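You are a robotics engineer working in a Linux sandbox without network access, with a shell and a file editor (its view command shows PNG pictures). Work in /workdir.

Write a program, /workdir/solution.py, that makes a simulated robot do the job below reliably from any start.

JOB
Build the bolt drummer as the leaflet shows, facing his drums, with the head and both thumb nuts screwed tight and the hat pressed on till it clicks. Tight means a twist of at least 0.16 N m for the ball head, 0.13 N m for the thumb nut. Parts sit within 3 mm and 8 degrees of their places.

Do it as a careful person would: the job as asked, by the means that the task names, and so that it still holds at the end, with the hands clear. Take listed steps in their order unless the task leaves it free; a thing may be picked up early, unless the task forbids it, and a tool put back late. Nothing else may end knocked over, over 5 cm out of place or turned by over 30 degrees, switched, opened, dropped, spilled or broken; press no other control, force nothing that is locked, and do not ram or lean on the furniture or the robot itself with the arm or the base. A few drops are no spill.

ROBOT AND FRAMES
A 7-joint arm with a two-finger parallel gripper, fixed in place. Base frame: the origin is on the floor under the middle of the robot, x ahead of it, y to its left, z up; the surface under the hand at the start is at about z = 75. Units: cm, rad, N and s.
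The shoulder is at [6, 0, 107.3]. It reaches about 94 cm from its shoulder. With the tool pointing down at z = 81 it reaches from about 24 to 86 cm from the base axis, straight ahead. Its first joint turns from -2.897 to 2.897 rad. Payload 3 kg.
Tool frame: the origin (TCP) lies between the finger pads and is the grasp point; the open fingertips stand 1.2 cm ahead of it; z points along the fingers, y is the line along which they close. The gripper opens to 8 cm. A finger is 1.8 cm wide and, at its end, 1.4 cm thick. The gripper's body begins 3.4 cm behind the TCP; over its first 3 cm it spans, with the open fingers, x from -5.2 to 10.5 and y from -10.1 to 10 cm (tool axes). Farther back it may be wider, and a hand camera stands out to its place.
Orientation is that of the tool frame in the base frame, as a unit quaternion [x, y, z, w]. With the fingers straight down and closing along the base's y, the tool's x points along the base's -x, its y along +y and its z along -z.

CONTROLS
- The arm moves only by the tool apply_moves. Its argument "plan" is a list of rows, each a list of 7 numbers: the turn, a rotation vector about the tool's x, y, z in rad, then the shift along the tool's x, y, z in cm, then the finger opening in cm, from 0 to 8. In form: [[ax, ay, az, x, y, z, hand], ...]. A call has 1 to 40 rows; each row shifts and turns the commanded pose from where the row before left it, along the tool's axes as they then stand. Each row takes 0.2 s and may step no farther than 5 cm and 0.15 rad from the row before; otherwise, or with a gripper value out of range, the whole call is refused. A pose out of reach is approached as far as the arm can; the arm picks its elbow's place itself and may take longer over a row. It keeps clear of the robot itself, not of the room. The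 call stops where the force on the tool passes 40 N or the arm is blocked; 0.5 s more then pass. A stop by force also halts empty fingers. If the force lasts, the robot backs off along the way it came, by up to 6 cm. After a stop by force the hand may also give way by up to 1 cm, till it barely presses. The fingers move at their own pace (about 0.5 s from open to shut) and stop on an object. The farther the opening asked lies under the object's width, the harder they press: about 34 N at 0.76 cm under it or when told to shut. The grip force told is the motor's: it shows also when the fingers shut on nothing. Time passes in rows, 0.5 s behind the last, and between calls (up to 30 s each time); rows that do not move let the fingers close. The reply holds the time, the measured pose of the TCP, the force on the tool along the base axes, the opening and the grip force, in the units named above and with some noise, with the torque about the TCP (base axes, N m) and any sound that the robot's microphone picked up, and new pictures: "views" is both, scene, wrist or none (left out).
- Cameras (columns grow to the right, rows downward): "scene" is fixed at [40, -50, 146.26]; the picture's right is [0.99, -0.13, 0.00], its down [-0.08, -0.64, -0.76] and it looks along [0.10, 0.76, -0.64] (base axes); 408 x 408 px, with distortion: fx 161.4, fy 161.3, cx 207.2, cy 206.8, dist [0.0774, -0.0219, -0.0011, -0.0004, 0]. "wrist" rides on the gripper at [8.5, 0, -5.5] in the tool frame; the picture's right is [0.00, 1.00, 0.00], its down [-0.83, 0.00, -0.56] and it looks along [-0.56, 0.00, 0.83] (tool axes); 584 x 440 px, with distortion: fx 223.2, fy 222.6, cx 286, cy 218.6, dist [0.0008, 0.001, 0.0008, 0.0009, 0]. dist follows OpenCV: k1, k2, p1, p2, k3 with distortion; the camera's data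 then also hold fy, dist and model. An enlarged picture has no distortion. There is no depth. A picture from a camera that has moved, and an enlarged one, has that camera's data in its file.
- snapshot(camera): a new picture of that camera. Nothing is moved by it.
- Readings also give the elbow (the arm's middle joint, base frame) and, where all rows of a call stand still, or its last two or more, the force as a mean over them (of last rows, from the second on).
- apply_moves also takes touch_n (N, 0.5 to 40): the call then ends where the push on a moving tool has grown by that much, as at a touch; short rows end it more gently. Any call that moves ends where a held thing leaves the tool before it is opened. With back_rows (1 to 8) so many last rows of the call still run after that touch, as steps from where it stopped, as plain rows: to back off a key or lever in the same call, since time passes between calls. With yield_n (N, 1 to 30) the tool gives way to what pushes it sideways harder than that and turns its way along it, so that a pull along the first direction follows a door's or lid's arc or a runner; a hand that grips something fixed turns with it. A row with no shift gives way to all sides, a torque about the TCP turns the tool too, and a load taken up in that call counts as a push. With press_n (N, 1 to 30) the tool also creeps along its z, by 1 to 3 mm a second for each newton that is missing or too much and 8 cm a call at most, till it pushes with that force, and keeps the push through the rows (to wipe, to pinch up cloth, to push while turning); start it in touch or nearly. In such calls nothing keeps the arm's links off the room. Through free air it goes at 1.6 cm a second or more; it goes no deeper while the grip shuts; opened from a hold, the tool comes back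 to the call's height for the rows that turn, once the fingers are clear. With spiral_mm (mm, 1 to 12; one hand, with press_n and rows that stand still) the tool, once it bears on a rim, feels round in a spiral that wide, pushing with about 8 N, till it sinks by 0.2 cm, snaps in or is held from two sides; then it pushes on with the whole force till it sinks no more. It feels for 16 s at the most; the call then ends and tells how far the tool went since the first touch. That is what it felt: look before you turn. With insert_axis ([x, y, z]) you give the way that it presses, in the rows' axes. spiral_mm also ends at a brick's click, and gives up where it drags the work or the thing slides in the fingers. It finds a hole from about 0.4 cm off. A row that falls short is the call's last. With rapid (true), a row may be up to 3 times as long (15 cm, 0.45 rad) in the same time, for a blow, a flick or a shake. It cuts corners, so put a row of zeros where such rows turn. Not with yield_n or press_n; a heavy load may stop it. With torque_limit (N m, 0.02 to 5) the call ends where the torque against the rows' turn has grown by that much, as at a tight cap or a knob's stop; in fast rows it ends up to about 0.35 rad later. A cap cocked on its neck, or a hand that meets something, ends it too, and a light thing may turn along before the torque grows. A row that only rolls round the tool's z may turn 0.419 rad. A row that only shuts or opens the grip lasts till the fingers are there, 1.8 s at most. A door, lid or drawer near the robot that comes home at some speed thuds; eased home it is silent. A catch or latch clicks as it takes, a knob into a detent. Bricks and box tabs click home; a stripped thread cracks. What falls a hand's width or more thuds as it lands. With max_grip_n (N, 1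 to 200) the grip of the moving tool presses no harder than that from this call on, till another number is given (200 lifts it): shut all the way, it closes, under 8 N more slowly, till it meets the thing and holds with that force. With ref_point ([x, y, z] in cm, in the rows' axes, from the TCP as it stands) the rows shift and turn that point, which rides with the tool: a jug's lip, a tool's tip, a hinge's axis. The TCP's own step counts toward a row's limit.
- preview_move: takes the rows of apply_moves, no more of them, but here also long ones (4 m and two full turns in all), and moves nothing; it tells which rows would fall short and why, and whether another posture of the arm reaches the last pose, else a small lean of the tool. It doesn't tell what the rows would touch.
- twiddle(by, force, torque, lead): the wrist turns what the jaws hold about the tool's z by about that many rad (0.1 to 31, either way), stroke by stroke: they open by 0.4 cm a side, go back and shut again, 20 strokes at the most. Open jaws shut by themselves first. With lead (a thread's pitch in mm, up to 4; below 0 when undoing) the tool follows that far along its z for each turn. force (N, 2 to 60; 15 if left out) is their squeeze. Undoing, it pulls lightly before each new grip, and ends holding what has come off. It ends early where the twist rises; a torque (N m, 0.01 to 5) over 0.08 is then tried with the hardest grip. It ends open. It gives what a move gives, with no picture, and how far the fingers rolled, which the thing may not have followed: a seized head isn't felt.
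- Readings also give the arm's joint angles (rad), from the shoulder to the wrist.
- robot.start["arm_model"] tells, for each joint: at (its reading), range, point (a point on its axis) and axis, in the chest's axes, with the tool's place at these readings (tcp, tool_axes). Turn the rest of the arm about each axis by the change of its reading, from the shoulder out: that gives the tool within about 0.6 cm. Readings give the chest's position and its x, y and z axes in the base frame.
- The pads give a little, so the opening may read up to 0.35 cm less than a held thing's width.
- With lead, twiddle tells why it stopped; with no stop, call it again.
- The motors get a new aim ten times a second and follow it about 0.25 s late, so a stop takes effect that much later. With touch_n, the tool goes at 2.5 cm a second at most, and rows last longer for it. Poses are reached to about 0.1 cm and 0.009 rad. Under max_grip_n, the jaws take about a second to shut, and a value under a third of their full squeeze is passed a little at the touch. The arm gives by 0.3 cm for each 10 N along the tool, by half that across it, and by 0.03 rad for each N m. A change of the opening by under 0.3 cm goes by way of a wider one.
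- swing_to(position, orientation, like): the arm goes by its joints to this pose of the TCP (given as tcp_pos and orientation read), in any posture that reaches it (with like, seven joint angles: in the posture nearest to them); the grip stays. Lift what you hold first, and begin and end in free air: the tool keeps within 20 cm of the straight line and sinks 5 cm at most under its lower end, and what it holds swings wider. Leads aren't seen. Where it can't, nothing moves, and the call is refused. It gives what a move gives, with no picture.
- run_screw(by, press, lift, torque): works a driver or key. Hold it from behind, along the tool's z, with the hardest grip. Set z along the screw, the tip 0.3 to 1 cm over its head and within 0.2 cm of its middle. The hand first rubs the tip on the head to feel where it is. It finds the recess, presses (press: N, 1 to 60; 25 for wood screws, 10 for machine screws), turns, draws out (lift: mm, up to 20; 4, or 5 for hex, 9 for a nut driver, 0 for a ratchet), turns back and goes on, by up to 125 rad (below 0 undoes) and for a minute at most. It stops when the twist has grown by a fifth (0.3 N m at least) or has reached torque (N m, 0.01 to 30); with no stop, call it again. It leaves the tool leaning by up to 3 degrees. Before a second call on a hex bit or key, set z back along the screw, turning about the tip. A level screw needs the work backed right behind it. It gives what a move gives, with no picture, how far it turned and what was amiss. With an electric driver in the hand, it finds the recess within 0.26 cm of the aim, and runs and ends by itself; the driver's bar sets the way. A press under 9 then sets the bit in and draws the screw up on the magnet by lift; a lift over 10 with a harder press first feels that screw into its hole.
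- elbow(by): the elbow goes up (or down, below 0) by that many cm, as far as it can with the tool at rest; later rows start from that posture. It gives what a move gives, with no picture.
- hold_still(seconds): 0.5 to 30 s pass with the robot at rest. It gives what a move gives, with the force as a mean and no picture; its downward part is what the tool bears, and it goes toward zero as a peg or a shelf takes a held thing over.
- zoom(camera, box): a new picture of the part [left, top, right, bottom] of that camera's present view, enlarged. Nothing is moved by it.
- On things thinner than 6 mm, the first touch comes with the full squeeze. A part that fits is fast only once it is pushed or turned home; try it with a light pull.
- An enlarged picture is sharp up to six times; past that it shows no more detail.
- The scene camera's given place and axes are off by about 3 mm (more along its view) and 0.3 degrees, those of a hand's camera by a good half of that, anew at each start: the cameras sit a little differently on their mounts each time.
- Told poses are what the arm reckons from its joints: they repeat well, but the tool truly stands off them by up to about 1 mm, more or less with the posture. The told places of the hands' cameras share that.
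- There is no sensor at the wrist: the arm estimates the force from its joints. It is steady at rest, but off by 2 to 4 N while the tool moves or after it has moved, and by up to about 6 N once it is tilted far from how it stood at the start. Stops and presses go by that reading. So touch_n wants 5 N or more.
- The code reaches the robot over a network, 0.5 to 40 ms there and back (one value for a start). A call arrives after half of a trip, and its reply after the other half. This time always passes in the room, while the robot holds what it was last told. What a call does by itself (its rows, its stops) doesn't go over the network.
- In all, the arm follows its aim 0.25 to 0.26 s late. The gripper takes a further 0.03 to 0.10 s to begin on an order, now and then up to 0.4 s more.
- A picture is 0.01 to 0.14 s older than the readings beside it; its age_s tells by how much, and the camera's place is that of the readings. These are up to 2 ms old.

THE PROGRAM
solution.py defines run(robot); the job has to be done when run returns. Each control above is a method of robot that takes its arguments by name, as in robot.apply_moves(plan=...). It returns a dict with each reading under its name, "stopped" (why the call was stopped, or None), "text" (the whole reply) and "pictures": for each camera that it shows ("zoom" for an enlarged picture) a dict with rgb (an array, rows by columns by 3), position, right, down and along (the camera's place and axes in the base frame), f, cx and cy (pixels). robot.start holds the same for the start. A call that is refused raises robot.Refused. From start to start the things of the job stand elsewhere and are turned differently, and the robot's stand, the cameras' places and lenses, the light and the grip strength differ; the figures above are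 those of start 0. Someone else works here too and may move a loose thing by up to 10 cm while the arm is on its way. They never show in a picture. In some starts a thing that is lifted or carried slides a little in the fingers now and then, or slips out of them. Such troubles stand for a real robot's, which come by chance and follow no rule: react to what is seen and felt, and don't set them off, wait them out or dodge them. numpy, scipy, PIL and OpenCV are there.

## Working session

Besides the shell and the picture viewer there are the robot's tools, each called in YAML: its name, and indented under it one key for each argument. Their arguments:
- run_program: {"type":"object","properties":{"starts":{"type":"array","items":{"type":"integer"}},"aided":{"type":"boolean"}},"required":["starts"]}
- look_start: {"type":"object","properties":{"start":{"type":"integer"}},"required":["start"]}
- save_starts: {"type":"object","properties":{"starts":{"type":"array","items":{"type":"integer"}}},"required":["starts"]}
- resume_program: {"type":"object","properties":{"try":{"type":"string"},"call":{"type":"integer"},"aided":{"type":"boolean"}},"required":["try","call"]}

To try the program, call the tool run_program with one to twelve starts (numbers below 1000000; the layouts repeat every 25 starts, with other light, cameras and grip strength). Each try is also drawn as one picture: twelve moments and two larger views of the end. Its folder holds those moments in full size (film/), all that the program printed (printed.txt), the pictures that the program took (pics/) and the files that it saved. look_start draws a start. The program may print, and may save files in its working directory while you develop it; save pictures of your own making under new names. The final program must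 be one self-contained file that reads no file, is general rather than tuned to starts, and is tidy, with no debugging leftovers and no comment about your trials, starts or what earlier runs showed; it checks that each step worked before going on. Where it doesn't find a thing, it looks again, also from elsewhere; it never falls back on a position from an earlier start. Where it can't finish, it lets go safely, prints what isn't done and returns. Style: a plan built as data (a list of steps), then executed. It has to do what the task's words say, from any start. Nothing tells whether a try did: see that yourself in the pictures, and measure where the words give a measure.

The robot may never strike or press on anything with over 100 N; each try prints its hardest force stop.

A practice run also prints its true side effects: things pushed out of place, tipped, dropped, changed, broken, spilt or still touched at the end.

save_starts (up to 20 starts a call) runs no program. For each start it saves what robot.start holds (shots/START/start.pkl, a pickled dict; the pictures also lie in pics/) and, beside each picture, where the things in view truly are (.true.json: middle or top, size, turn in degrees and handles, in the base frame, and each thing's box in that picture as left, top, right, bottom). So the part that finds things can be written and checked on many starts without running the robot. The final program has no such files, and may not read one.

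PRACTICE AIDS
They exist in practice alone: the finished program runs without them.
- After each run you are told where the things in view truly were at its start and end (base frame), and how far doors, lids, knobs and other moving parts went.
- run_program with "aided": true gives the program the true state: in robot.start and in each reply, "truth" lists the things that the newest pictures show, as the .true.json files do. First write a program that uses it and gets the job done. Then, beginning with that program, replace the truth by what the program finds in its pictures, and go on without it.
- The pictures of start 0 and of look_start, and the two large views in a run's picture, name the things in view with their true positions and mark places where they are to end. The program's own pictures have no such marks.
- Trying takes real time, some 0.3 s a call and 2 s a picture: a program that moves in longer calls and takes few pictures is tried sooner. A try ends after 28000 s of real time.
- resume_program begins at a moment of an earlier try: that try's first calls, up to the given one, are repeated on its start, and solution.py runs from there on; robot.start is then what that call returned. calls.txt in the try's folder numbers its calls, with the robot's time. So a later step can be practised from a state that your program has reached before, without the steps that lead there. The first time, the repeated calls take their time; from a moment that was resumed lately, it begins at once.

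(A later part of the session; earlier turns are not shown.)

```bash
cd /workdir && cat src/d_sight.py src/e_find.py
```

```text
# ---------------------------------------------------------------- fitting shapes to pictures

CLEAR = 30.0  # an edge with this many times the energy of the grain counts half
SPACING = 4.0  # pixels between outline points
CHANCE = 0.17  # the share of an outline that finds edges by chance


class View:
    """An undistorted picture with its camera, and the edges in it."""

    def __init__(self, picture, pose, covers=()):
        self.picture, self.pose, self.covers = picture, pose, list(covers)
        self.rgb, self.f, self.middle = picture["rgb"], picture["f"], np.array([picture["cx"], picture["cy"]])
        self.size, self.bearings = np.array(self.rgb.shape[1::-1]), {}

    @property
    def eye(self):
        return self.pose[:3, 3]

    def project(self, points):
        p = (points - self.eye) @ self.pose[:3, :3]
        return p[..., :2] / np.maximum(p[..., 2:], 0.1) * self.f + self.middle

    def project_shifted(self, points, offsets):
        """The pixels of the points (columns) at each offset (rows)."""
        axes = self.pose[:3, :3] @ [[self.f, 0, 0], [0, self.f, 0], [*self.middle, 1]]
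        x, y, z = np.float32((points - self.eye) @ axes).T[:, None] + np.float32(offsets @ axes).T[..., None]
        return np.stack([x / z, y / z], -1)

    def normals(self, points, tangents):
        return unit(self.project(points + 0.01 * tangents) - self.project(points))[..., ::-1] * [1, -1]

    def rays(self, pixels):
        p = (pixels - self.middle) / self.f
        return np.concatenate([p, np.ones_like(p[..., :1])], -1) @ self.pose[:3, :3].T

    def on_level(self, pixels, z):
        rays = self.rays(pixels)
        return self.eye + rays * (z - self.eye[2]) / np.minimum(rays[..., 2:], -1e-3)

    def shows(self, points, margin=2):
        pixels = self.project(points)
        return ((pixels > margin) & (pixels < self.size - 1 - margin)).all(-1)

    def scale(self, point):
        """Pixels per cm at that point."""
        return self.f / max((point - self.eye) @ self.pose[:3, 2], 1.0)

    @cached_property
    def gradients(self):
        """Each pixel's colour gradient, squared, as a vector of doubled angle."""
        image = cv2.GaussianBlur(np.sqrt(self.rgb.astype(np.float32) + 12), (0, 0), 0.9)
        gx, gy = cv2.Sobel(image, -1, 1, 0), cv2.Sobel(image, -1, 0, 1)
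        return np.stack([(gx * gx - gy * gy).sum(-1), 2 * (gx * gy).sum(-1)], -1)

    @cached_property
    def edges(self):
        """The gradients in units of the picture's grain."""
        return self.gradients / self.grain

    @cached_property
    def grain(self):
        return np.float32(np.percentile(length(self.gradients[::4, ::4]), 35) + 0.02)

    def bearing(self, sigma):
        """The way that clear edges run about each pixel."""
        sigma = 1.3 ** round(np.log(sigma) / np.log(1.3))
        if sigma not in self.bearings:
            soft = cv2.GaussianBlur(self.edges / (length(self.edges) + CLEAR)[..., None], (0, 0), sigma)
            self.bearings[sigma] = soft * np.float32(np.hypot(sigma, 1.5) / 1.5)
        return self.bearings[sigma]

    def without(self, bodies):
        """The same view less the edges that some known bodies account for."""
        known = np.zeros((*self.rgb.shape[:2], 3), np.float32)
        for shape, pose in bodies:
            if shape.radius > 5 or self.shows(carry(pose, shape.centre), -3 * self.scale(carry(pose, shape.centre))):
                points, tangents = seen_outline(shape, pose, self)
                x, y = np.rint(self.project(points)).astype(int).T
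                known[y, x] = np.column_stack([doubled(self.normals(points, tangents)), np.ones(len(x))])
        known = cv2.boxFilter(known, -1, (9, 9), normalize=False)
        along = (unit(known[..., :2]) * unit(self.edges)).sum(-1) * (known[..., 2] > 0.5)
        view = View(self.picture, self.pose, self.covers)
        view.grain, view.gradients = self.grain, self.gradients * np.clip(2.5 - 3 * along, 0, 1)[..., None] ** 2
        return view

    def colours(self, points):
        return sample(self.rgb, self.project(points)[None])[0].astype(float)


def told_pose(picture):
    return frame(picture["right"], picture["down"], picture["along"], picture["position"])


def sample(image, pixels):
    return cv2.remap(image, pixels.astype(np.float32), None, cv2.INTER_LINEAR, borderMode=cv2.BORDER_CONSTANT)


def doubled(normals):
    x, y = normals[..., 0], normals[..., 1]
    return np.stack([x * x - y * y, 2 * x * y], -1)


class Trace:
    """The edges that a view shows beside some outline points."""

    def __init__(self, view, points, tangents, reach):
        self.view, self.points = view, points
        self.pixels, self.normals = view.project(points), view.normals(points, tangents)
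        steps = np.arange(-np.ceil(reach) - 1, np.ceil(reach) + 2)
        tensor = sample(view.edges, self.pixels[:, None] + steps[:, None] * self.normals[:, None])
        energy = 3 * (tensor * doubled(self.normals)[:, None]).sum(-1) - 2 * length(tensor)
        strength = np.sqrt(np.maximum(energy, 0))
        before, here, after = strength[:, :-2], strength[:, 1:-1], strength[:, 2:]
        peak = (here > before) & (here >= after)
        self.offsets = steps[1:-1] + peak * 0.5 * (after - before) / np.maximum(2 * here - before - after, 1e-6)
        self.weights = peak * here ** 2 / (here ** 2 + CLEAR)

    def match(self, moved, sigma):
        """For outline points moved so far along their normals: the way to the best edge, and its worth."""
        gaps = self.offsets - moved[:, None]
        worth = self.weights * np.exp(-0.5 * (gaps / sigma) ** 2)
        best = np.arange(len(worth)), worth.argmax(1)
        return gaps[best], worth[best]

    def slopes(self, pivot):
        """How a turn about the pivot and a shift move each point along its normal, in pixels."""
        view = self.view
        p = (self.points - view.eye) @ view.pose[:3, :3]
        inward = -(self.normals * p[:, :2]).sum(1) / p[:, 2]
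        shifts = np.column_stack([self.normals, inward]) * view.f / p[:, 2:] @ view.pose[:3, :3].T
        return np.hstack([np.cross(self.points - pivot, shifts), shifts])


def seen_outline(shape, pose, view, covers=(), spacing=SPACING):
    """The outline points and tangents of a shape that a view shows past the covering (shape, pose) pairs."""
    step = spacing / view.scale(carry(pose, shape.centre))
    points, tangents = shape.outline(carry(inverse(pose), view.eye), step, lambda p: view.shows(carry(pose, p)))
    points, tangents = carry(pose, points), tangents @ pose[:3, :3].T
    keep = np.ones(len(points), bool)
    sight = Rod(carry(pose, shape.centre), view.eye, shape.radius)
    for cover, place in [*covers, *view.covers]:
        if sight.distance(carry(place, cover.centre)) < cover.radius:
            back = inverse(place)
            keep[keep] = ~cover.covers(carry(back, points[keep]), carry(back, view.eye))
    return points[keep], tangents[keep]


def lattice(spans, step):
    """Offsets on a grid that reaches both ways along each row of spans."""
    grids = [np.linspace(-1, 1, 1 + 2 * int(np.ceil(length(span) / step))) for span in spans]
    return np.stack(np.meshgrid(*grids), -1).reshape(-1, len(spans)) @ spans


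def all_round(worths, ways):
    """The sum of what outline points found beyond chance; it counts less where all their edges run one way."""
    total = (worths - CHANCE).sum(-1)
    return total - np.minimum(length((worths - CHANCE) @ ways), np.abs(total)) ** 2 / (np.abs(total) + 1e-9)


def edges_met(view, points, tangents, offsets, step):
    """For each offset of an outline, about how many of its points meet an edge."""
    if not len(points):
        return np.zeros(len(offsets))
    bearing = view.bearing(0.6 * step * view.scale(points[0]))
    ways = doubled(view.normals(points, tangents))
    met = sample(bearing, view.project_shifted(points, offsets)) * ways.astype(np.float32)
    return all_round(np.clip(met[..., 0] + met[..., 1], -0.2, 1), ways)


def sweep(shape, pose, views, spans, step, covers=()):
    """The pose, shifted on a grid along the rows of spans, whose outline meets the most edges."""
    offsets = lattice(spans, step)
    met = sum(edges_met(view, *seen_outline(shape, pose, view, covers, 10), offsets, step) for view in views)
    return shift(*offsets[met.argmax()]) @ pose


class Match(NamedTuple):
    pose: np.ndarray
    support: float  # the share of the outline that was found
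    proof: float  # its length in cm, less what chance would give


def nudged(pose, pivot, change):
    return shift(*(pivot + change[3:])) @ turn(change[:3]) @ shift(*-pivot) @ pose


def fit(shape, pose, views, freedom, reach, covers=(), pivot=None):
    """Moves a shape until its outline lies on the edges in the views.

    The columns of freedom are the likely changes (turn about the pivot, shift); reach is how far
    the outline may be off, in cm.
    """
    start, amounts = pose, np.zeros(freedom.shape[1])
    pivot = carry(pose, shape.centre) if pivot is None else pivot
    scales = [view.scale(pivot) for view in views]
    while True:
        sigmas = [max(reach * s / 2, 0.9) for s in scales]
        outlines = [seen_outline(shape, pose, view, covers) for view in views]
        traces = [(Trace(view, *outline, 3 * sigma), sigma)
                  for view, outline, sigma in zip(views, outlines, sigmas) if len(outline[0])]
        if not traces:
            return Match(start, 0.0, 0.0)
        slopes = [trace.slopes(pivot + (freedom @ amounts)[3:]) @ freedom for trace, _ in traces]
        traced = amounts
        for _ in range(6):
            normal, pull, worths = np.eye(len(amounts)), -amounts, []
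            for (trace, sigma), slope in zip(traces, slopes):
                gaps, worth = trace.match(slope @ (amounts - traced), sigma)
                weighted = slope.T * worth / (3 * sigma) ** 2
                normal, pull = normal + weighted @ slope, pull + weighted @ gaps
                worths.append(worth)
            amounts = amounts + np.linalg.solve(normal, pull)
        pose = nudged(start, pivot, freedom @ amounts)
        if max(sigmas) <= 0.9:
            proof = sum(all_round(worth, doubled(trace.normals)) * SPACING / trace.view.scale(pivot)
                        for worth, (trace, _) in zip(worths, traces))
            return Match(pose, float(np.concatenate(worths).mean()), float(proof))
        reach *= 0.45


def loose(turns, shifts, axes=np.eye(4)):
    """Freedom to turn about and shift along the given axes by about so much."""
    return np.kron(np.eye(2), axes[:3, :3]) * np.concatenate([np.broadcast_to(turns, 3), np.broadcast_to(shifts, 3)])


# ---------------------------------------------------------------- finding things

def board_in(views):
    """The pose of the blue board in the views' frame, to about 2 cm; None where they don't show it."""
    axis = np.arange(-100.0, 100.0, 0.5)
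    grid = np.stack(np.meshgrid(axis, axis, [BOARD]), -1)[:, :, 0]
    blues = []
    for view in views:
        red, _, blue = np.float32(sample(view.rgb, view.project(grid))).transpose(2, 0, 1)
        blues.append(np.where(view.shows(grid), np.clip((blue - red) / (blue + red + 10) / 0.06 - 1.5, -1, 1), np.nan))
    blue, guesses = np.nan_to_num(np.fmax.reduce(blues)), []
    for yaw in np.arange(0, 2 * np.pi, deg(2)):
        turned = carry(turn(Z * yaw), grid)[..., :2]
        level = sample(blue, (turned - axis[0]) * 2)
        board, margin, plate = (cv2.boxFilter(level, -1, size, normalize=False)
                                for size in ((137, 59), (153, 75), (41, 25)))
        worth = (2 * board - margin - 2 * np.roll(plate, -10, 0)) / (137 * 59)
        guesses.append((worth.max(), shift(*turned.reshape(-1, 2)[worth.argmax()]) @ turn(Z * yaw)))
    worth, pose = max(guesses, key=lambda guess: guess[0])
    return pose if worth > 0.4 else None


@cache
def rough_outline(shape, direction):
    return shape.outline(shape.centre + 28 * unit(np.array(direction, float)), 0.4)


def rough_match(shape, pose, views, offsets):
    """The best of some shifts of a pose, and about how many cm of its outline meet edges there."""
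    met = 0
    for view in views:
        direction = unit(carry(inverse(pose), view.eye) - shape.centre)
        points, tangents = rough_outline(shape, tuple(np.rint(4 * direction)))
        points, tangents = carry(pose, points), tangents @ pose[:3, :3].T
        shown = view.shows(points)
        met = met + edges_met(view, points[shown], tangents[shown], offsets, 0.25)
    return shift(*offsets[met.argmax()]) @ pose, 0.4 * met.max()


def warmth(points, views):
    """How much redder than blue some points look."""
    shares = []
    for view in views:
        if view.shows(points).any():
            red, _, blue = view.colours(points[view.shows(points)]).T
            shares.append(np.median((red - blue) / (red + blue + 10)))
    return np.mean(shares) if shares else 0.0


def depth_in(body, others):
    """How deep a body reaches into any of some others."""
    (shape, pose), deepest = body, 0.0
    for other, place in others:
        if length(carry(pose, shape.centre) - carry(place, other.centre)) < shape.radius + other.radius:
            between = inverse(place) @ pose
            deepest = max(deepest, -other.distance(carry(between, shape.cloud)).min(),
                          -shape.distance(carry(inverse(between), other.cloud)).min())
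    return deepest


def gap_to(point, bodies):
    return min(shape.distance(carry(inverse(pose), point)) for shape, pose in bodies)


def busyness(view):
    """How much strong edge lies about every fourth pixel, apart from the things at the back of the desk."""
    pixels = np.stack(np.meshgrid(*(np.arange(0, side, 4.0) for side in view.size)), -1)
    ground = view.on_level(pixels, DESK + 0.1)
    free = (np.min([block.distance(ground) for block in NEIGHBOURS], 0) > 0.5) & (ground[..., 1] > FRONT + 0.4)
    energy = length(view.gradients) ** 2
    strong = cv2.blur(energy / (energy + 800), (4, 4))[::4, ::4] * free
    return cv2.GaussianBlur(strong, (0, 0), 0.1 * view.scale(np.median(ground, (0, 1))))


def busy_spots(views, x, y):
    """The places over a patch of the ground where all views show something, the busiest first."""
    grid = np.stack(np.meshgrid(np.arange(x[0] - 1, x[1] + 1, 0.25), np.arange(y[0] - 1, y[1] + 1, 0.25), [0.0]), -1)
    grid = grid[:, :, 0] + ground_under(grid) * Z
    heights = np.array([0.6, 1.3, 2.0, 2.8, 3.6, 4.5])
    maps = [busyness(view) for view in views]
    votes = np.array([np.min([sample(busy, view.project(grid + Z * height) / 4) for view, busy in zip(views, maps)], 0)
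                      * (1 - 0.06 * height) for height in heights])
    best = votes.max(0)
    peaks = (best == cv2.dilate(best, np.ones((5, 5)))) & (best > 0.06)
    peaks[:2], peaks[-2:], peaks[:, :2], peaks[:, -2:] = (False,) * 4
    return (grid + Z * heights[votes.argmax(0)][..., None])[peaks][np.argsort(-best[peaks])]


def settled(name, pose, views, covers, reach):
    """A part fitted from about this pose; upright where nothing speaks against that."""
    shape = KIT[name].shape
    match = fit(shape, pose, views, loose(0.15, 0.3), reach, covers)
    axis = match.pose[:3, 2] * np.sign(match.pose[2, 2])
    if angle(axis, Z) < deg(7):
        upright = nudged(match.pose, carry(match.pose, shape.centre), np.append(np.cross(axis, Z), np.zeros(3)))
        plain = fit(shape, upright, views, loose((0.004, 0.004, 0.1), 0.1), 0.1, covers)
        if plain.proof > 0.93 * match.proof:
            match = plain
    return Part(name, right_way_up(KIT[name], match.pose, views), match.support, match.proof)


def right_way_up(kind, pose, views):
    """The pose, or the flipped one where the colour of the end that shows asks for that."""
    if not kind.pale_top:
        return pose
    facing = np.array([unit(carry(inverse(pose), view.eye))[2] for view in views])
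    best = np.abs(facing).argmax()
    end = carry(pose, ring(Z * kind.height * (facing[best] > 0), Z, 0.8, 0.3)[0])
    return pose @ kind.flip if (warmth(end, [views[best]]) < 0.17) != (facing[best] > 0) else pose


def believable(part, views, others):
    """Whether a fitted part has its colour, and rests on something without reaching into it."""
    cloud = carry(part.pose, part.kind.shape.cloud)
    height = (cloud[:, 2] - ground_under(cloud)).min()
    return (part.support > 0.22 and height > -0.35 and depth_in(part.body, others) < 0.3
            and (height < 0.4 or gap_to(part.middle, others) < 1.0)
            and min(block.distance(cloud).min() for block in NEIGHBOURS) > -0.4
            and (not part.kind.warm or warmth((cloud + part.middle / 4) / 1.25, views) > 0.1))


def judged(guesses, views, others):
    """The likeliest of some rough guesses (name, pose, worth), fitted; those that hold up, the best first."""
    likely = sorted((guess for guess in guesses if guess[2] > 0.5), key=lambda guess: -guess[2])[:7]
    parts = [settled(name, pose, views, others, 0.4) for name, pose, _ in likely]
    return sorted((part for part in parts if believable(part, views, others)), key=lambda part: -part.worth)


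def guesses_about(spot, views, names):
    """Rough guesses at what lies on the ground about a spot."""
    foot, guesses = np.append(spot[:2], ground_under(spot)), []
    for name in names:
        kind, bests = KIT[name], []
        for postures in kind.postures:
            rough = []
            for posture in postures:
                offsets = lattice(np.diag(np.maximum(carry(posture, kind.trunk).max(0) + 0.2, 1.0))[:2], 0.25)
                offsets[:, 2] = ground_under(foot + offsets) - foot[2]
                rough.append((name, *rough_match(kind.shape, shift(*foot) @ posture, views, offsets)))
            bests.append(max(rough, key=lambda guess: guess[2]))
        guesses += sorted(bests, key=lambda guess: -guess[2])[:(len(bests) + 1) // 2 + (name == "ball head")]
    return guesses


def guesses_on(rest, views, names):
    """Rough guesses at what stands upright on a peg's shoulder."""
    guesses = []
    for name in names:
        kind = KIT[name]
        foot = shift(*rest - Z * kind.mouth)
        turns = np.arange(0, 2 * np.pi / kind.sides, 0.17) if kind.sides else [0]
        rough = [(name, *rough_match(kind.shape, foot @ turn(Z * a), views, np.zeros((1, 3)))) for a in turns]
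        guesses.append(max(rough, key=lambda guess: guess[2]))
    return guesses


def recognise(views, x, y, names, known):
    """What parts of some kinds the views may show on a patch of the ground, apart from the known bodies."""
    others, parts, sure = FITTINGS + known, [], []
    for px, py, _, shoulder, _ in PEGS:
        if x[0] < px < x[1] and y[0] < py < y[1]:
            found = judged(guesses_on(np.array([px, py, shoulder]), views, names), views, others)
            found = [part for part in found if length(part.pose[:2, 3] - (px, py)) < 0.25 and part.pose[2, 2] > 0.98]
            parts, sure = parts + found, sure + [part.body for part in found[:1] if part.certain]
    views = [view.without([(BASE, HERE), (RACK, HERE), *known, *sure]) for view in views]
    for spot in busy_spots(views, x, y):
        if gap_to(spot, others + sure) > 0.7 and min(block.distance(spot) for block in NEIGHBOURS) > 0.3:
            found = judged(guesses_about(spot, views, names), views, others + sure)
            parts, sure = parts + found, sure + [part.body for part in found[:1] if part.certain]
    return parts


def picked_out(candidates, names):
    """The best choice of some candidates that can be there together, one at most for each entry of names."""
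    rivalries = []
    for part in sorted(candidates, key=lambda part: -part.worth):
        for rivals in rivalries:
            if length(part.middle - rivals[0].middle) < 1.0 or depth_in(part.body, [rivals[0].body]) > 0.25:
                rivals.append(part)
                break
        else:
            rivalries.append([part])
    table = [[next((part for part in rivals if part.name == name), None) for name in names] for rivals in rivalries]
    worths = np.reshape([[max(part.worth, 0) if part else 0 for part in row] for row in table], (-1, len(names)))
    return [table[i][j] for i, j in zip(*linear_sum_assignment(worths, maximize=True)) if table[i][j]]
```

```bash
cd /workdir && cat src/f_reach.py src/g_arm.py src/h_bench.py
```

```text
# ---------------------------------------------------------------- what the arm can reach

SHOULDER = (6.0, 0.0, 0.0)  # from the chest
UPPER_ARM, FOREARM, WRIST_BACK, WRIST_ASIDE, FOREARM_BEND = 32.66, 39.28, 20.7, 8.8, deg(12.1)


def dot(a, b):
    return (a * b).sum(-1)


class Posture:
    """How the arm stands, with its elbow up, at each of some tool poses."""

    def __init__(self, tools, shoulder):
        x, z, tip = tools[..., :3, 0], tools[..., :3, 2], tools[..., :3, 3]
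        aside = unit((tip - shoulder) * (1, 1, 0))
        for _ in range(6):
            self.wrist = tip - WRIST_BACK * z - WRIST_ASIDE * aside
            self.span, way = length(self.wrist - shoulder), unit(self.wrist - shoulder)
            left = unit(np.cross(Z, way))
            cosine = (FOREARM ** 2 + self.span ** 2 - UPPER_ARM ** 2) / (2 * FOREARM * self.span)
            dip = (np.arccos(np.clip(cosine, -1, 1)) + FOREARM_BEND)[..., None]
            self.forearm = np.cos(dip) * way - np.sin(dip) * np.cross(way, left)
            aside = unit(self.forearm - dot(self.forearm, z)[..., None] * z)
        self.hinge = np.cross(aside, z)
        self.bend = np.arccos(np.clip(dot(self.forearm, z), -1, 1))
        self.swivel = np.arccos(np.clip(dot(self.hinge, left), -1, 1))
        self.roll = wrap(np.arctan2(dot(np.cross(x, aside), z), -dot(x, aside)) + 0.78) - 0.78

    @property
    def strain(self):
        """How awkward it is; infinite where the arm can't take it or would touch the room."""
        nearness = np.stack([(self.span - 67) / 4.3, (38 - self.span) / 12, (0.6 - self.bend) / 0.33,
                             (self.swivel - 1.1) / 0.7, (self.roll - 1.2) / 0.7, (-2.75 - self.roll) / 0.7])
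        links = np.stack([self.wrist + 7 * self.hinge, self.wrist - 7 * self.hinge, self.wrist - 14 * self.forearm])
        gap = np.min([block.distance(links).min(0) for block in NEIGHBOURS] + [links[..., 2].min(0) - 78], 0)
        return np.where((nearness.max(0) < 1) & (gap > 7), (np.maximum(nearness, 0) ** 2).sum(0), np.inf)


def way_between(a, b, shoulder):
    """Tool poses from a to b that turn the wrist the way that stays within its range."""
    def split(pose):
        lean = aligning(-Z, pose[:3, 2])
        x = (inverse(lean) @ pose)[:3, 0]
        roll = Posture(pose, shoulder).roll
        return cv2.Rodrigues(lean[:3, :3])[0][:, 0], roll + wrap(azimuth(pose[:3, 3]) - np.arctan2(-x[1], -x[0]) - roll)

    def azimuth(point):
        return np.arctan2(point[1] - shoulder[1], point[0] - shoulder[0])

    (lean_a, roll_a), (lean_b, roll_b) = split(a), split(b)
    count = 2 + int(max(length(b[:3, 3] - a[:3, 3]) / 4, (abs(roll_b - roll_a) + length(lean_a) + length(lean_b)) / 0.12))
    for straightening in (0, 1):
        poses = []
        for t in np.linspace(0, 1, count):
            point = (1 - t) * a[:3, 3] + t * b[:3, 3]
            lean = ((1 - t) * lean_a + t * lean_b) * (1 - straightening * np.sin(np.pi * t))
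            poses.append(shift(*point) @ turn(lean) @ downward(azimuth(point) - (1 - t) * roll_a - t * roll_b, (0, 0, 0)))
        if np.isfinite(Posture(np.array(poses), shoulder).strain).all():
            break
    return poses


# ---------------------------------------------------------------- keeping clear

def rise_past(planes, points):
    """How far a convex body must rise to leave all of some points behind it."""
    up = np.where(np.abs(planes[:, 2]) < 1e-6, 1e-6, planes[:, 2])
    crossings = (points @ planes[:, :3].T + planes[:, 3]) / up
    enters, leaves = crossings[:, up > 0].max(1), crossings[:, up < 0].min(1)
    return leaves[enters < leaves].max(initial=-np.inf)


class Room:
    """The things that the hand keeps clear of: the fixed ones and the given bodies."""

    def __init__(self, bodies):
        self.points = np.vstack([carry(pose, shape.cloud) for shape, pose in FITTINGS + bodies])

    def plus(self, body):
        room = Room([body])
        room.points = np.vstack([self.points, carry(body[1], body[0].cloud)])
        return room

    def near(self, corners, margin):
        low, high = corners.min(0) - margin, corners.max(0) + margin
        x, y, z = self.points.T
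        return self.points[(z > low[2]) & (x > low[0]) & (x < high[0]) & (y > low[1]) & (y < high[1])]

    def rise(self, tool, blocks, margin):
        """How far some blocks that ride on the tool must rise to be clear, there and all the way up."""
        needed = -np.inf
        for block in blocks:
            rim, normals = carry(tool, block.rim), block.planes[:, :3] @ tool[:3, :3].T
            planes = np.column_stack([normals, block.planes[:, 3] - normals @ tool[:3, 3] - margin])
            needed = max(needed, rise_past(planes, self.near(rim, margin)),
                         (ground_under(rim, margin) + margin - rim[:, 2]).max())
            for neighbour in NEIGHBOURS:
                if neighbour.distance(rim).min() < margin:
                    needed = max(needed, rise_past(neighbour.planes * (1, 1, -1, 1) - (0, 0, 0, margin), rim * (1, 1, -1)))
        return needed

    def headroom(self, tool, opening, margin=0.1):
        """How far the hand must rise to be clear; its body keeps more distance than its fingers."""
        return max(self.rise(tool, fingers(round(opening, 1)).solids, margin), self.rise(tool, HAND, margin + 0.2))

    def touches(self, tool, blocks, margin):
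        back = inverse(tool)
        return any(block.distance(carry(back, self.near(carry(tool, block.rim), margin))).min(initial=np.inf) < margin
                   for block in blocks)


# ---------------------------------------------------------------- the arm

class Setback(Exception):
    """Something did not go as planned; the step can be taken up anew."""


class Failure(Exception):
    """The job can't go on."""


class Arm:
    """Moves the tool and takes pictures, reckoning in the frame of origin."""

    def __init__(self, robot):
        self.robot, self.reading = robot, dict(robot.start)
        self.origin, self.correction, self.opening, self.clicked = np.eye(4), np.eye(4), 8.0, False
        self.lens = robot.snapshot(camera="wrist")["pictures"]["wrist"]
        self.mount = inverse(self.tool) @ told_pose(self.lens)

    def call(self, control, **arguments):
        reply = getattr(self.robot, control)(**arguments)
        self.reading.update(reply)
        self.clicked |= any(line.startswith("heard") and ("snap" in line or "click" in line)
                            for line in reply["text"].splitlines())
        return reply

    @property
    def tool(self):
        axes = Rotation.from_quat(self.reading["orientation"]).as_matrix().T
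        return inverse(self.origin) @ frame(*axes, self.reading["tcp_pos"])

    @property
    def shoulder(self):
        return carry(inverse(self.origin), np.add(self.reading["chest position"], SHOULDER))

    @property
    def width(self):
        return self.reading["grip_width"]

    @property
    def fingers(self):
        return fingers(round(self.width, 1)), self.tool

    def strain(self, tools):
        return Posture(np.asarray(tools), self.shoulder).strain

    def rows(self, start, end, pace):
        """A straight way from one pose to another."""
        way, rotation = end[:3, 3] - start[:3, 3], turn_between(start, end)
        count = int(max(1, np.ceil(length(way) / pace), np.ceil(length(rotation) / 0.14)))
        return [[*rotation / count, *way @ (start @ turn(rotation * i / count))[:3, :3] / count, self.opening]
                for i in range(count)]

    def rest(self, count=1):
        return [[0.0] * 6 + [self.opening]] * int(count)

    def run_rows(self, rows, **options):
        """Tells whether all rows ran without a stop."""
        for first in range(0, len(rows), 40):
            if self.call("apply_moves", plan=np.array(rows[first:first + 40]).tolist(), **options)["stopped"]:
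                return False
        return True

    def move(self, *poses, pace=4.5):
        """Goes through some poses in free air."""
        poses, rows = [self.tool, *poses], []
        for a, b in zip(poses, poses[1:]):
            upright = length((b - a)[:2, 3]) < 0.3 < abs(b[2, 3] - a[2, 3])
            rows += self.rest(upright and bool(rows)) + self.rows(a, b, pace) + self.rest(upright)
        if not self.run_rows(rows + self.rest(not upright)):
            raise Setback(self.reading["stopped"])

    def settle(self, pose):
        """Takes up the small rest of the way to a pose."""
        for _ in range(4):
            if length(self.tool[:3, 3] - pose[:3, 3]) < 0.05 and length(turn_between(self.tool, pose)) < 0.008:
                return
            self.move(pose)
        if length(self.tool[:3, 3] - pose[:3, 3]) > 0.2 or length(turn_between(self.tool, pose)) > 0.03:
            raise Setback("the arm falls short of its aim")

    def feel(self, pose, pace):
        """Goes slowly to a pose, and tells whether it got there without meeting anything."""
        for _ in range(6):
            before = self.tool[:3, 3]
            if self.run_rows(self.rows(self.tool, pose, pace), touch_n=7):
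                return True
            if length(self.tool[:3, 3] - before) < 0.15 or self.width < 0.3:
                break
        return False

    def rise(self, height, pace=2.0):
        self.move(shift(z=height) @ self.tool, pace=pace)

    def travel(self, goal, room, load=()):
        """Goes to a pose over the things in the room; load are blocks that ride on the tool."""
        poses = way_between(self.tool, goal, self.shoulder)
        lowest, opening = min(poses[0][2, 3], goal[2, 3]), max(self.opening, self.width)
        needed = np.array([max(lowest, pose[2, 3] + max(room.headroom(pose, opening, 1.2), room.rise(pose, load, 1.5)))
                           for pose in poses])
        needed[[0, -1]] = np.maximum(needed[[0, -1]], (poses[0][2, 3], goal[2, 3]))
        spacing = length((poses[1] - poses[0])[:2, 3]) + 8 * length(turn_between(poses[0], poses[1]))
        apart = np.abs(np.subtract.outer(*[np.arange(len(poses))] * 2))
        heights = (needed - 0.5 * spacing * np.maximum(apart - 1, 0)).max(1)
        poses = [shift(z=height - pose[2, 3]) @ pose for pose, height in zip(poses, heights)]
        self.move(*poses, pace=3.0 if load else 4.8)
        if length(self.tool[:3, 3] - poses[-1][:3, 3]) > 1.0 or length(turn_between(self.tool, goal)) > 0.08:
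            raise Setback("the arm falls short of its aim")
        if heights[-1] > goal[2, 3] + 0.1:
            self.move(goal, pace=3.0)

    @property
    def crooked(self):
        """Whether the elbow has strayed from over the way to the wrist."""
        way = Posture(self.tool, self.shoulder).wrist - self.shoulder
        aside = unit(np.cross(Z, way)) @ (carry(inverse(self.origin), self.reading["elbow"]) - self.shoulder)
        return abs(aside) > 8 or abs(self.reading["joint angles"][2]) > 1.3

    def straighten(self):
        """Goes to a place high over the desk's near side, in a posture with the elbow up."""
        self.rise(max(103 - self.tool[2, 3], 0), pace=4.0)
        out = unit(-self.shoulder * (1, 1, 0))
        home = downward(np.arctan2(out[1], out[0]), (*(self.shoulder + 48 * out)[:2], 104))
        self.move(*way_between(self.tool, home, self.shoulder))
        home = self.origin @ home
        self.call("swing_to", position=home[:3, 3].tolist(),
                  orientation=Rotation.from_matrix(home[:3, :3]).as_quat().tolist(),
                  like=[float(np.arctan2(-home[1, 0], -home[0, 0])), 0, 0, 2.3, 0, 0.9, 0])

    def grip(self, opening, **options):
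        self.opening = float(np.clip(opening, 0, 8))
        self.run_rows(self.rest(2), **options)

    def camera(self, tool):
        return View(self.lens, tool @ self.mount @ self.correction)

    def look(self, points):
        """A picture by the wrist camera, enlarged so as to hold these points."""
        camera = self.camera(self.tool)
        pixels, whole = camera.project(points), camera.size / 2
        low, high = np.clip(pixels.min(0), 0, 2 * whole), np.clip(pixels.max(0), 0, 2 * whole)
        half = np.clip(((high - low) / 2 / whole).max(), 1 / 6, 1) * whole
        middle = np.clip((low + high) / 2, half, 2 * whole - half)
        reply = self.robot.zoom(camera="wrist", box=[*map(float, middle - half), *map(float, middle + half)])
        return self.view(reply["pictures"]["zoom"], [self.fingers])

    def view(self, picture, covers=()):
        return View(picture, inverse(self.origin) @ told_pose(picture) @ self.correction, covers)

    def calibrate(self):
        """Finds how the wrist camera truly sits from where it sees the open fingers; tells whether it did."""
        tool, pads = self.tool, pad_edges(self.width)
        views = [self.look(carry(tool, [(0.3, side * (self.width / 2 + 0.5), -0.2)])) for side in (-1, 1)]
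        views, camera = [self.view(view.picture) for view in views], views[0].pose
        seen = sweep(pads, tool, views, camera[:3, :3].T * [[0.6], [0.6], [0.9]], 0.08)
        match = fit(pads, seen, views, loose(0.001, 0.25, camera), 0.1, pivot=camera[:3, 3])
        if match.support > 0.5:
            self.correction = self.correction @ inverse(camera) @ tool @ inverse(match.pose) @ camera
        return match.support > 0.5


# ---------------------------------------------------------------- keeping track of the parts

AHEAD = deg(90)
WHOLE_DESK, WIDER_DESK = ((-47, 35), (FRONT, 21.5)), ((-60, 45), (FRONT, 23))
STATIONS = [((-10, -2.5, 101.5), (10, -2.5, 101.5)),  # pairs of places to look at a patch from
            ((7, -9, 98), (-7, 3, 98)),
            ((-9, -9, 97), (6, 4, 99))]


def about(point, radius):
    return point + corners((-radius, radius), (-radius, radius), (-0.6 * radius, 0.6 * radius))


def levelled(pose):
    """The level frame that puts the plinth where this pose of the board does."""
    yaw = turn(Z * np.arctan2(pose[1, 0], pose[0, 0]))
    return shift(*carry(pose, PLINTH.centre) - carry(yaw, PLINTH.centre)) @ yaw


def camera_turn(views, places):
    """How the camera is turned on its mount, from the places where views from several sides put one point."""
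    slopes = np.array([view.pose[:3, :3] @ np.cross(np.eye(3), carry(inverse(view.pose), place)).T
                       for view, place in zip(views, places)])
    slopes, errors = (slopes - slopes.mean(0)).reshape(-1, 3), (np.mean(places, 0) - places).ravel()
    return turn(np.linalg.solve(slopes.T @ slopes + 100 * np.eye(3), slopes.T @ errors))


class Bench:
    """What lies loose, what is built, and the looking that finds it out."""

    def __init__(self, arm, names):
        self.arm, self.names, self.loose, self.built, self.mistaken = arm, names, [], [], []
        self.viewpoints = cycle(STATIONS)

    def bodies(self, without=None):
        return [part.body for part in self.loose + self.built if part is not without]

    def room(self, without=None):
        return Room(self.bodies(without))

    @property
    def missing(self):
        return list((Counter(self.names) - Counter(part.name for part in self.loose + self.built)).elements())

    def find_board(self):
        """Puts the arm's origin on the board, and calibrates the camera."""
        arm = self.arm
        scene = arm.robot.start["pictures"]["scene"]
        views = [View(picture, told_pose(picture)) for picture in (scene, arm.lens)]
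        for azimuth in (0, 0.9, -0.9, None):
            if (board := board_in(views)) is not None:
                break
            if azimuth is None:
                raise Failure("the board is not to be seen")
            arm.move(*way_between(arm.tool, turn(Z * azimuth) @ downward(0, (50, 0, 115)), arm.shoulder))
            views.append(arm.look(about(arm.tool[:3, 3], 100)))
        arm.origin = board
        arm.straighten()
        if not any(self.measure_board(np.array([0, -5, rise])) for rise in (0, -3, 3)):
            raise Failure("the board can't be measured")

    def measure_board(self, middle):
        """Looks at the board from four places to settle its pose and the camera's; tells whether that held up."""
        arm, whole, close = self.arm, [], []
        for station in self.stations(middle, [(-12, -7, 101), (12, -7, 101), (12, 7, 98), (-12, 7, 98)]):
            self.visit(station)
            whole += [arm.look(BASE.cloud)] if len(whole) < 2 else []
            close.append(arm.look(about(PLINTH.centre, 9)))
        if (board := board_in(whole)) is None:
            return False
        board = fit(BASE, board, whole, loose((0.002, 0.002, 0.03), (0.6, 0.6, 0.2)), 1.2).pose
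        places = [carry(fit(PLINTH, board, [view], loose(0.004, 0.3), 0.5).pose, PLINTH.centre) for view in close]
        arm.correction = arm.correction @ camera_turn(close, places)
        if not arm.calibrate():
            return False
        views = [arm.view(view.picture) for view in whole + close]
        match = fit(BASE, board, views, loose((0.002, 0.002, 0.02), 0.4), 0.8)
        arm.origin = arm.origin @ levelled(match.pose)
        return match.support > 0.3

    def stations(self, middle, offsets):
        """Tool poses at these offsets from a place, drawn toward the arm till it takes them with ease."""
        poses = np.array([downward(AHEAD, middle + offset) for offset in offsets])
        away = (middle - self.arm.shoulder) * (1, 1, 0)
        ways = [shift(*unit(away) * np.sign(50 - length(away)) * way) @ poses for way in range(40)]
        return min(ways, key=lambda way: max(self.arm.strain(way).max(), 0.3))

    def visit(self, station):
        """Takes the hand to a place to look from, or as near to it as the arm gets."""
        for again in (False, True):
            if again or self.arm.crooked:
                self.arm.straighten()
            with suppress(Setback):
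                return self.arm.travel(station, self.room())

    def find(self, name, last_seen=None):
        """A loose part of that name; it is looked for near where it was last seen, then everywhere."""
        patches = [WHOLE_DESK, WHOLE_DESK, WIDER_DESK]
        if last_seen is not None:
            patches.insert(0, ((last_seen[0] - 13, last_seen[0] + 13), np.clip(last_seen[1] + [-13, 13], FRONT, 24)))
        while name not in [part.name for part in self.loose]:
            if not patches:
                raise Failure(f"the {name} is nowhere to be seen")
            self.survey(*patches.pop(0))
        return max((part for part in self.loose if part.name == name), key=lambda part: part.worth)

    def survey(self, x, y):
        """Looks over a patch of the desk, tile by tile, for the missing parts."""
        xs, ys = (np.linspace(*span, 1 + int(np.ceil((span[1] - span[0]) / size))) for span, size in ((x, 21), (y, 15)))
        tiles = [(a, b) for row, b in enumerate(zip(ys, ys[1:])) for a in list(zip(xs, xs[1:]))[::(-1) ** row]]
        names, candidates, sure = self.missing, [], []
        offsets, self.arm.opening = next(self.viewpoints), 8.0
        for a, b in tiles:
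            views = []
            for station in self.stations(np.array([np.mean(a), np.mean(b), 0]), offsets):
                self.visit(station)
                views.append(self.arm.look(corners((a[0] - 2.5, a[1] + 2.5), (b[0] - 2.5, b[1] + 2.5), (DESK + 2,))))
            found = recognise(views, a, b, sorted(set(names)), self.bodies() + [part.body for part in sure])
            candidates += [part for part in found if not any(part.name == other.name and not part.certain
                           and length(part.middle - other.middle) < 0.5 for other in self.mistaken)]
            sure = [part for part in picked_out(candidates, names) if part.certain]
            if len(sure) == len(names):
                break
        self.loose += picked_out(candidates, names)
```

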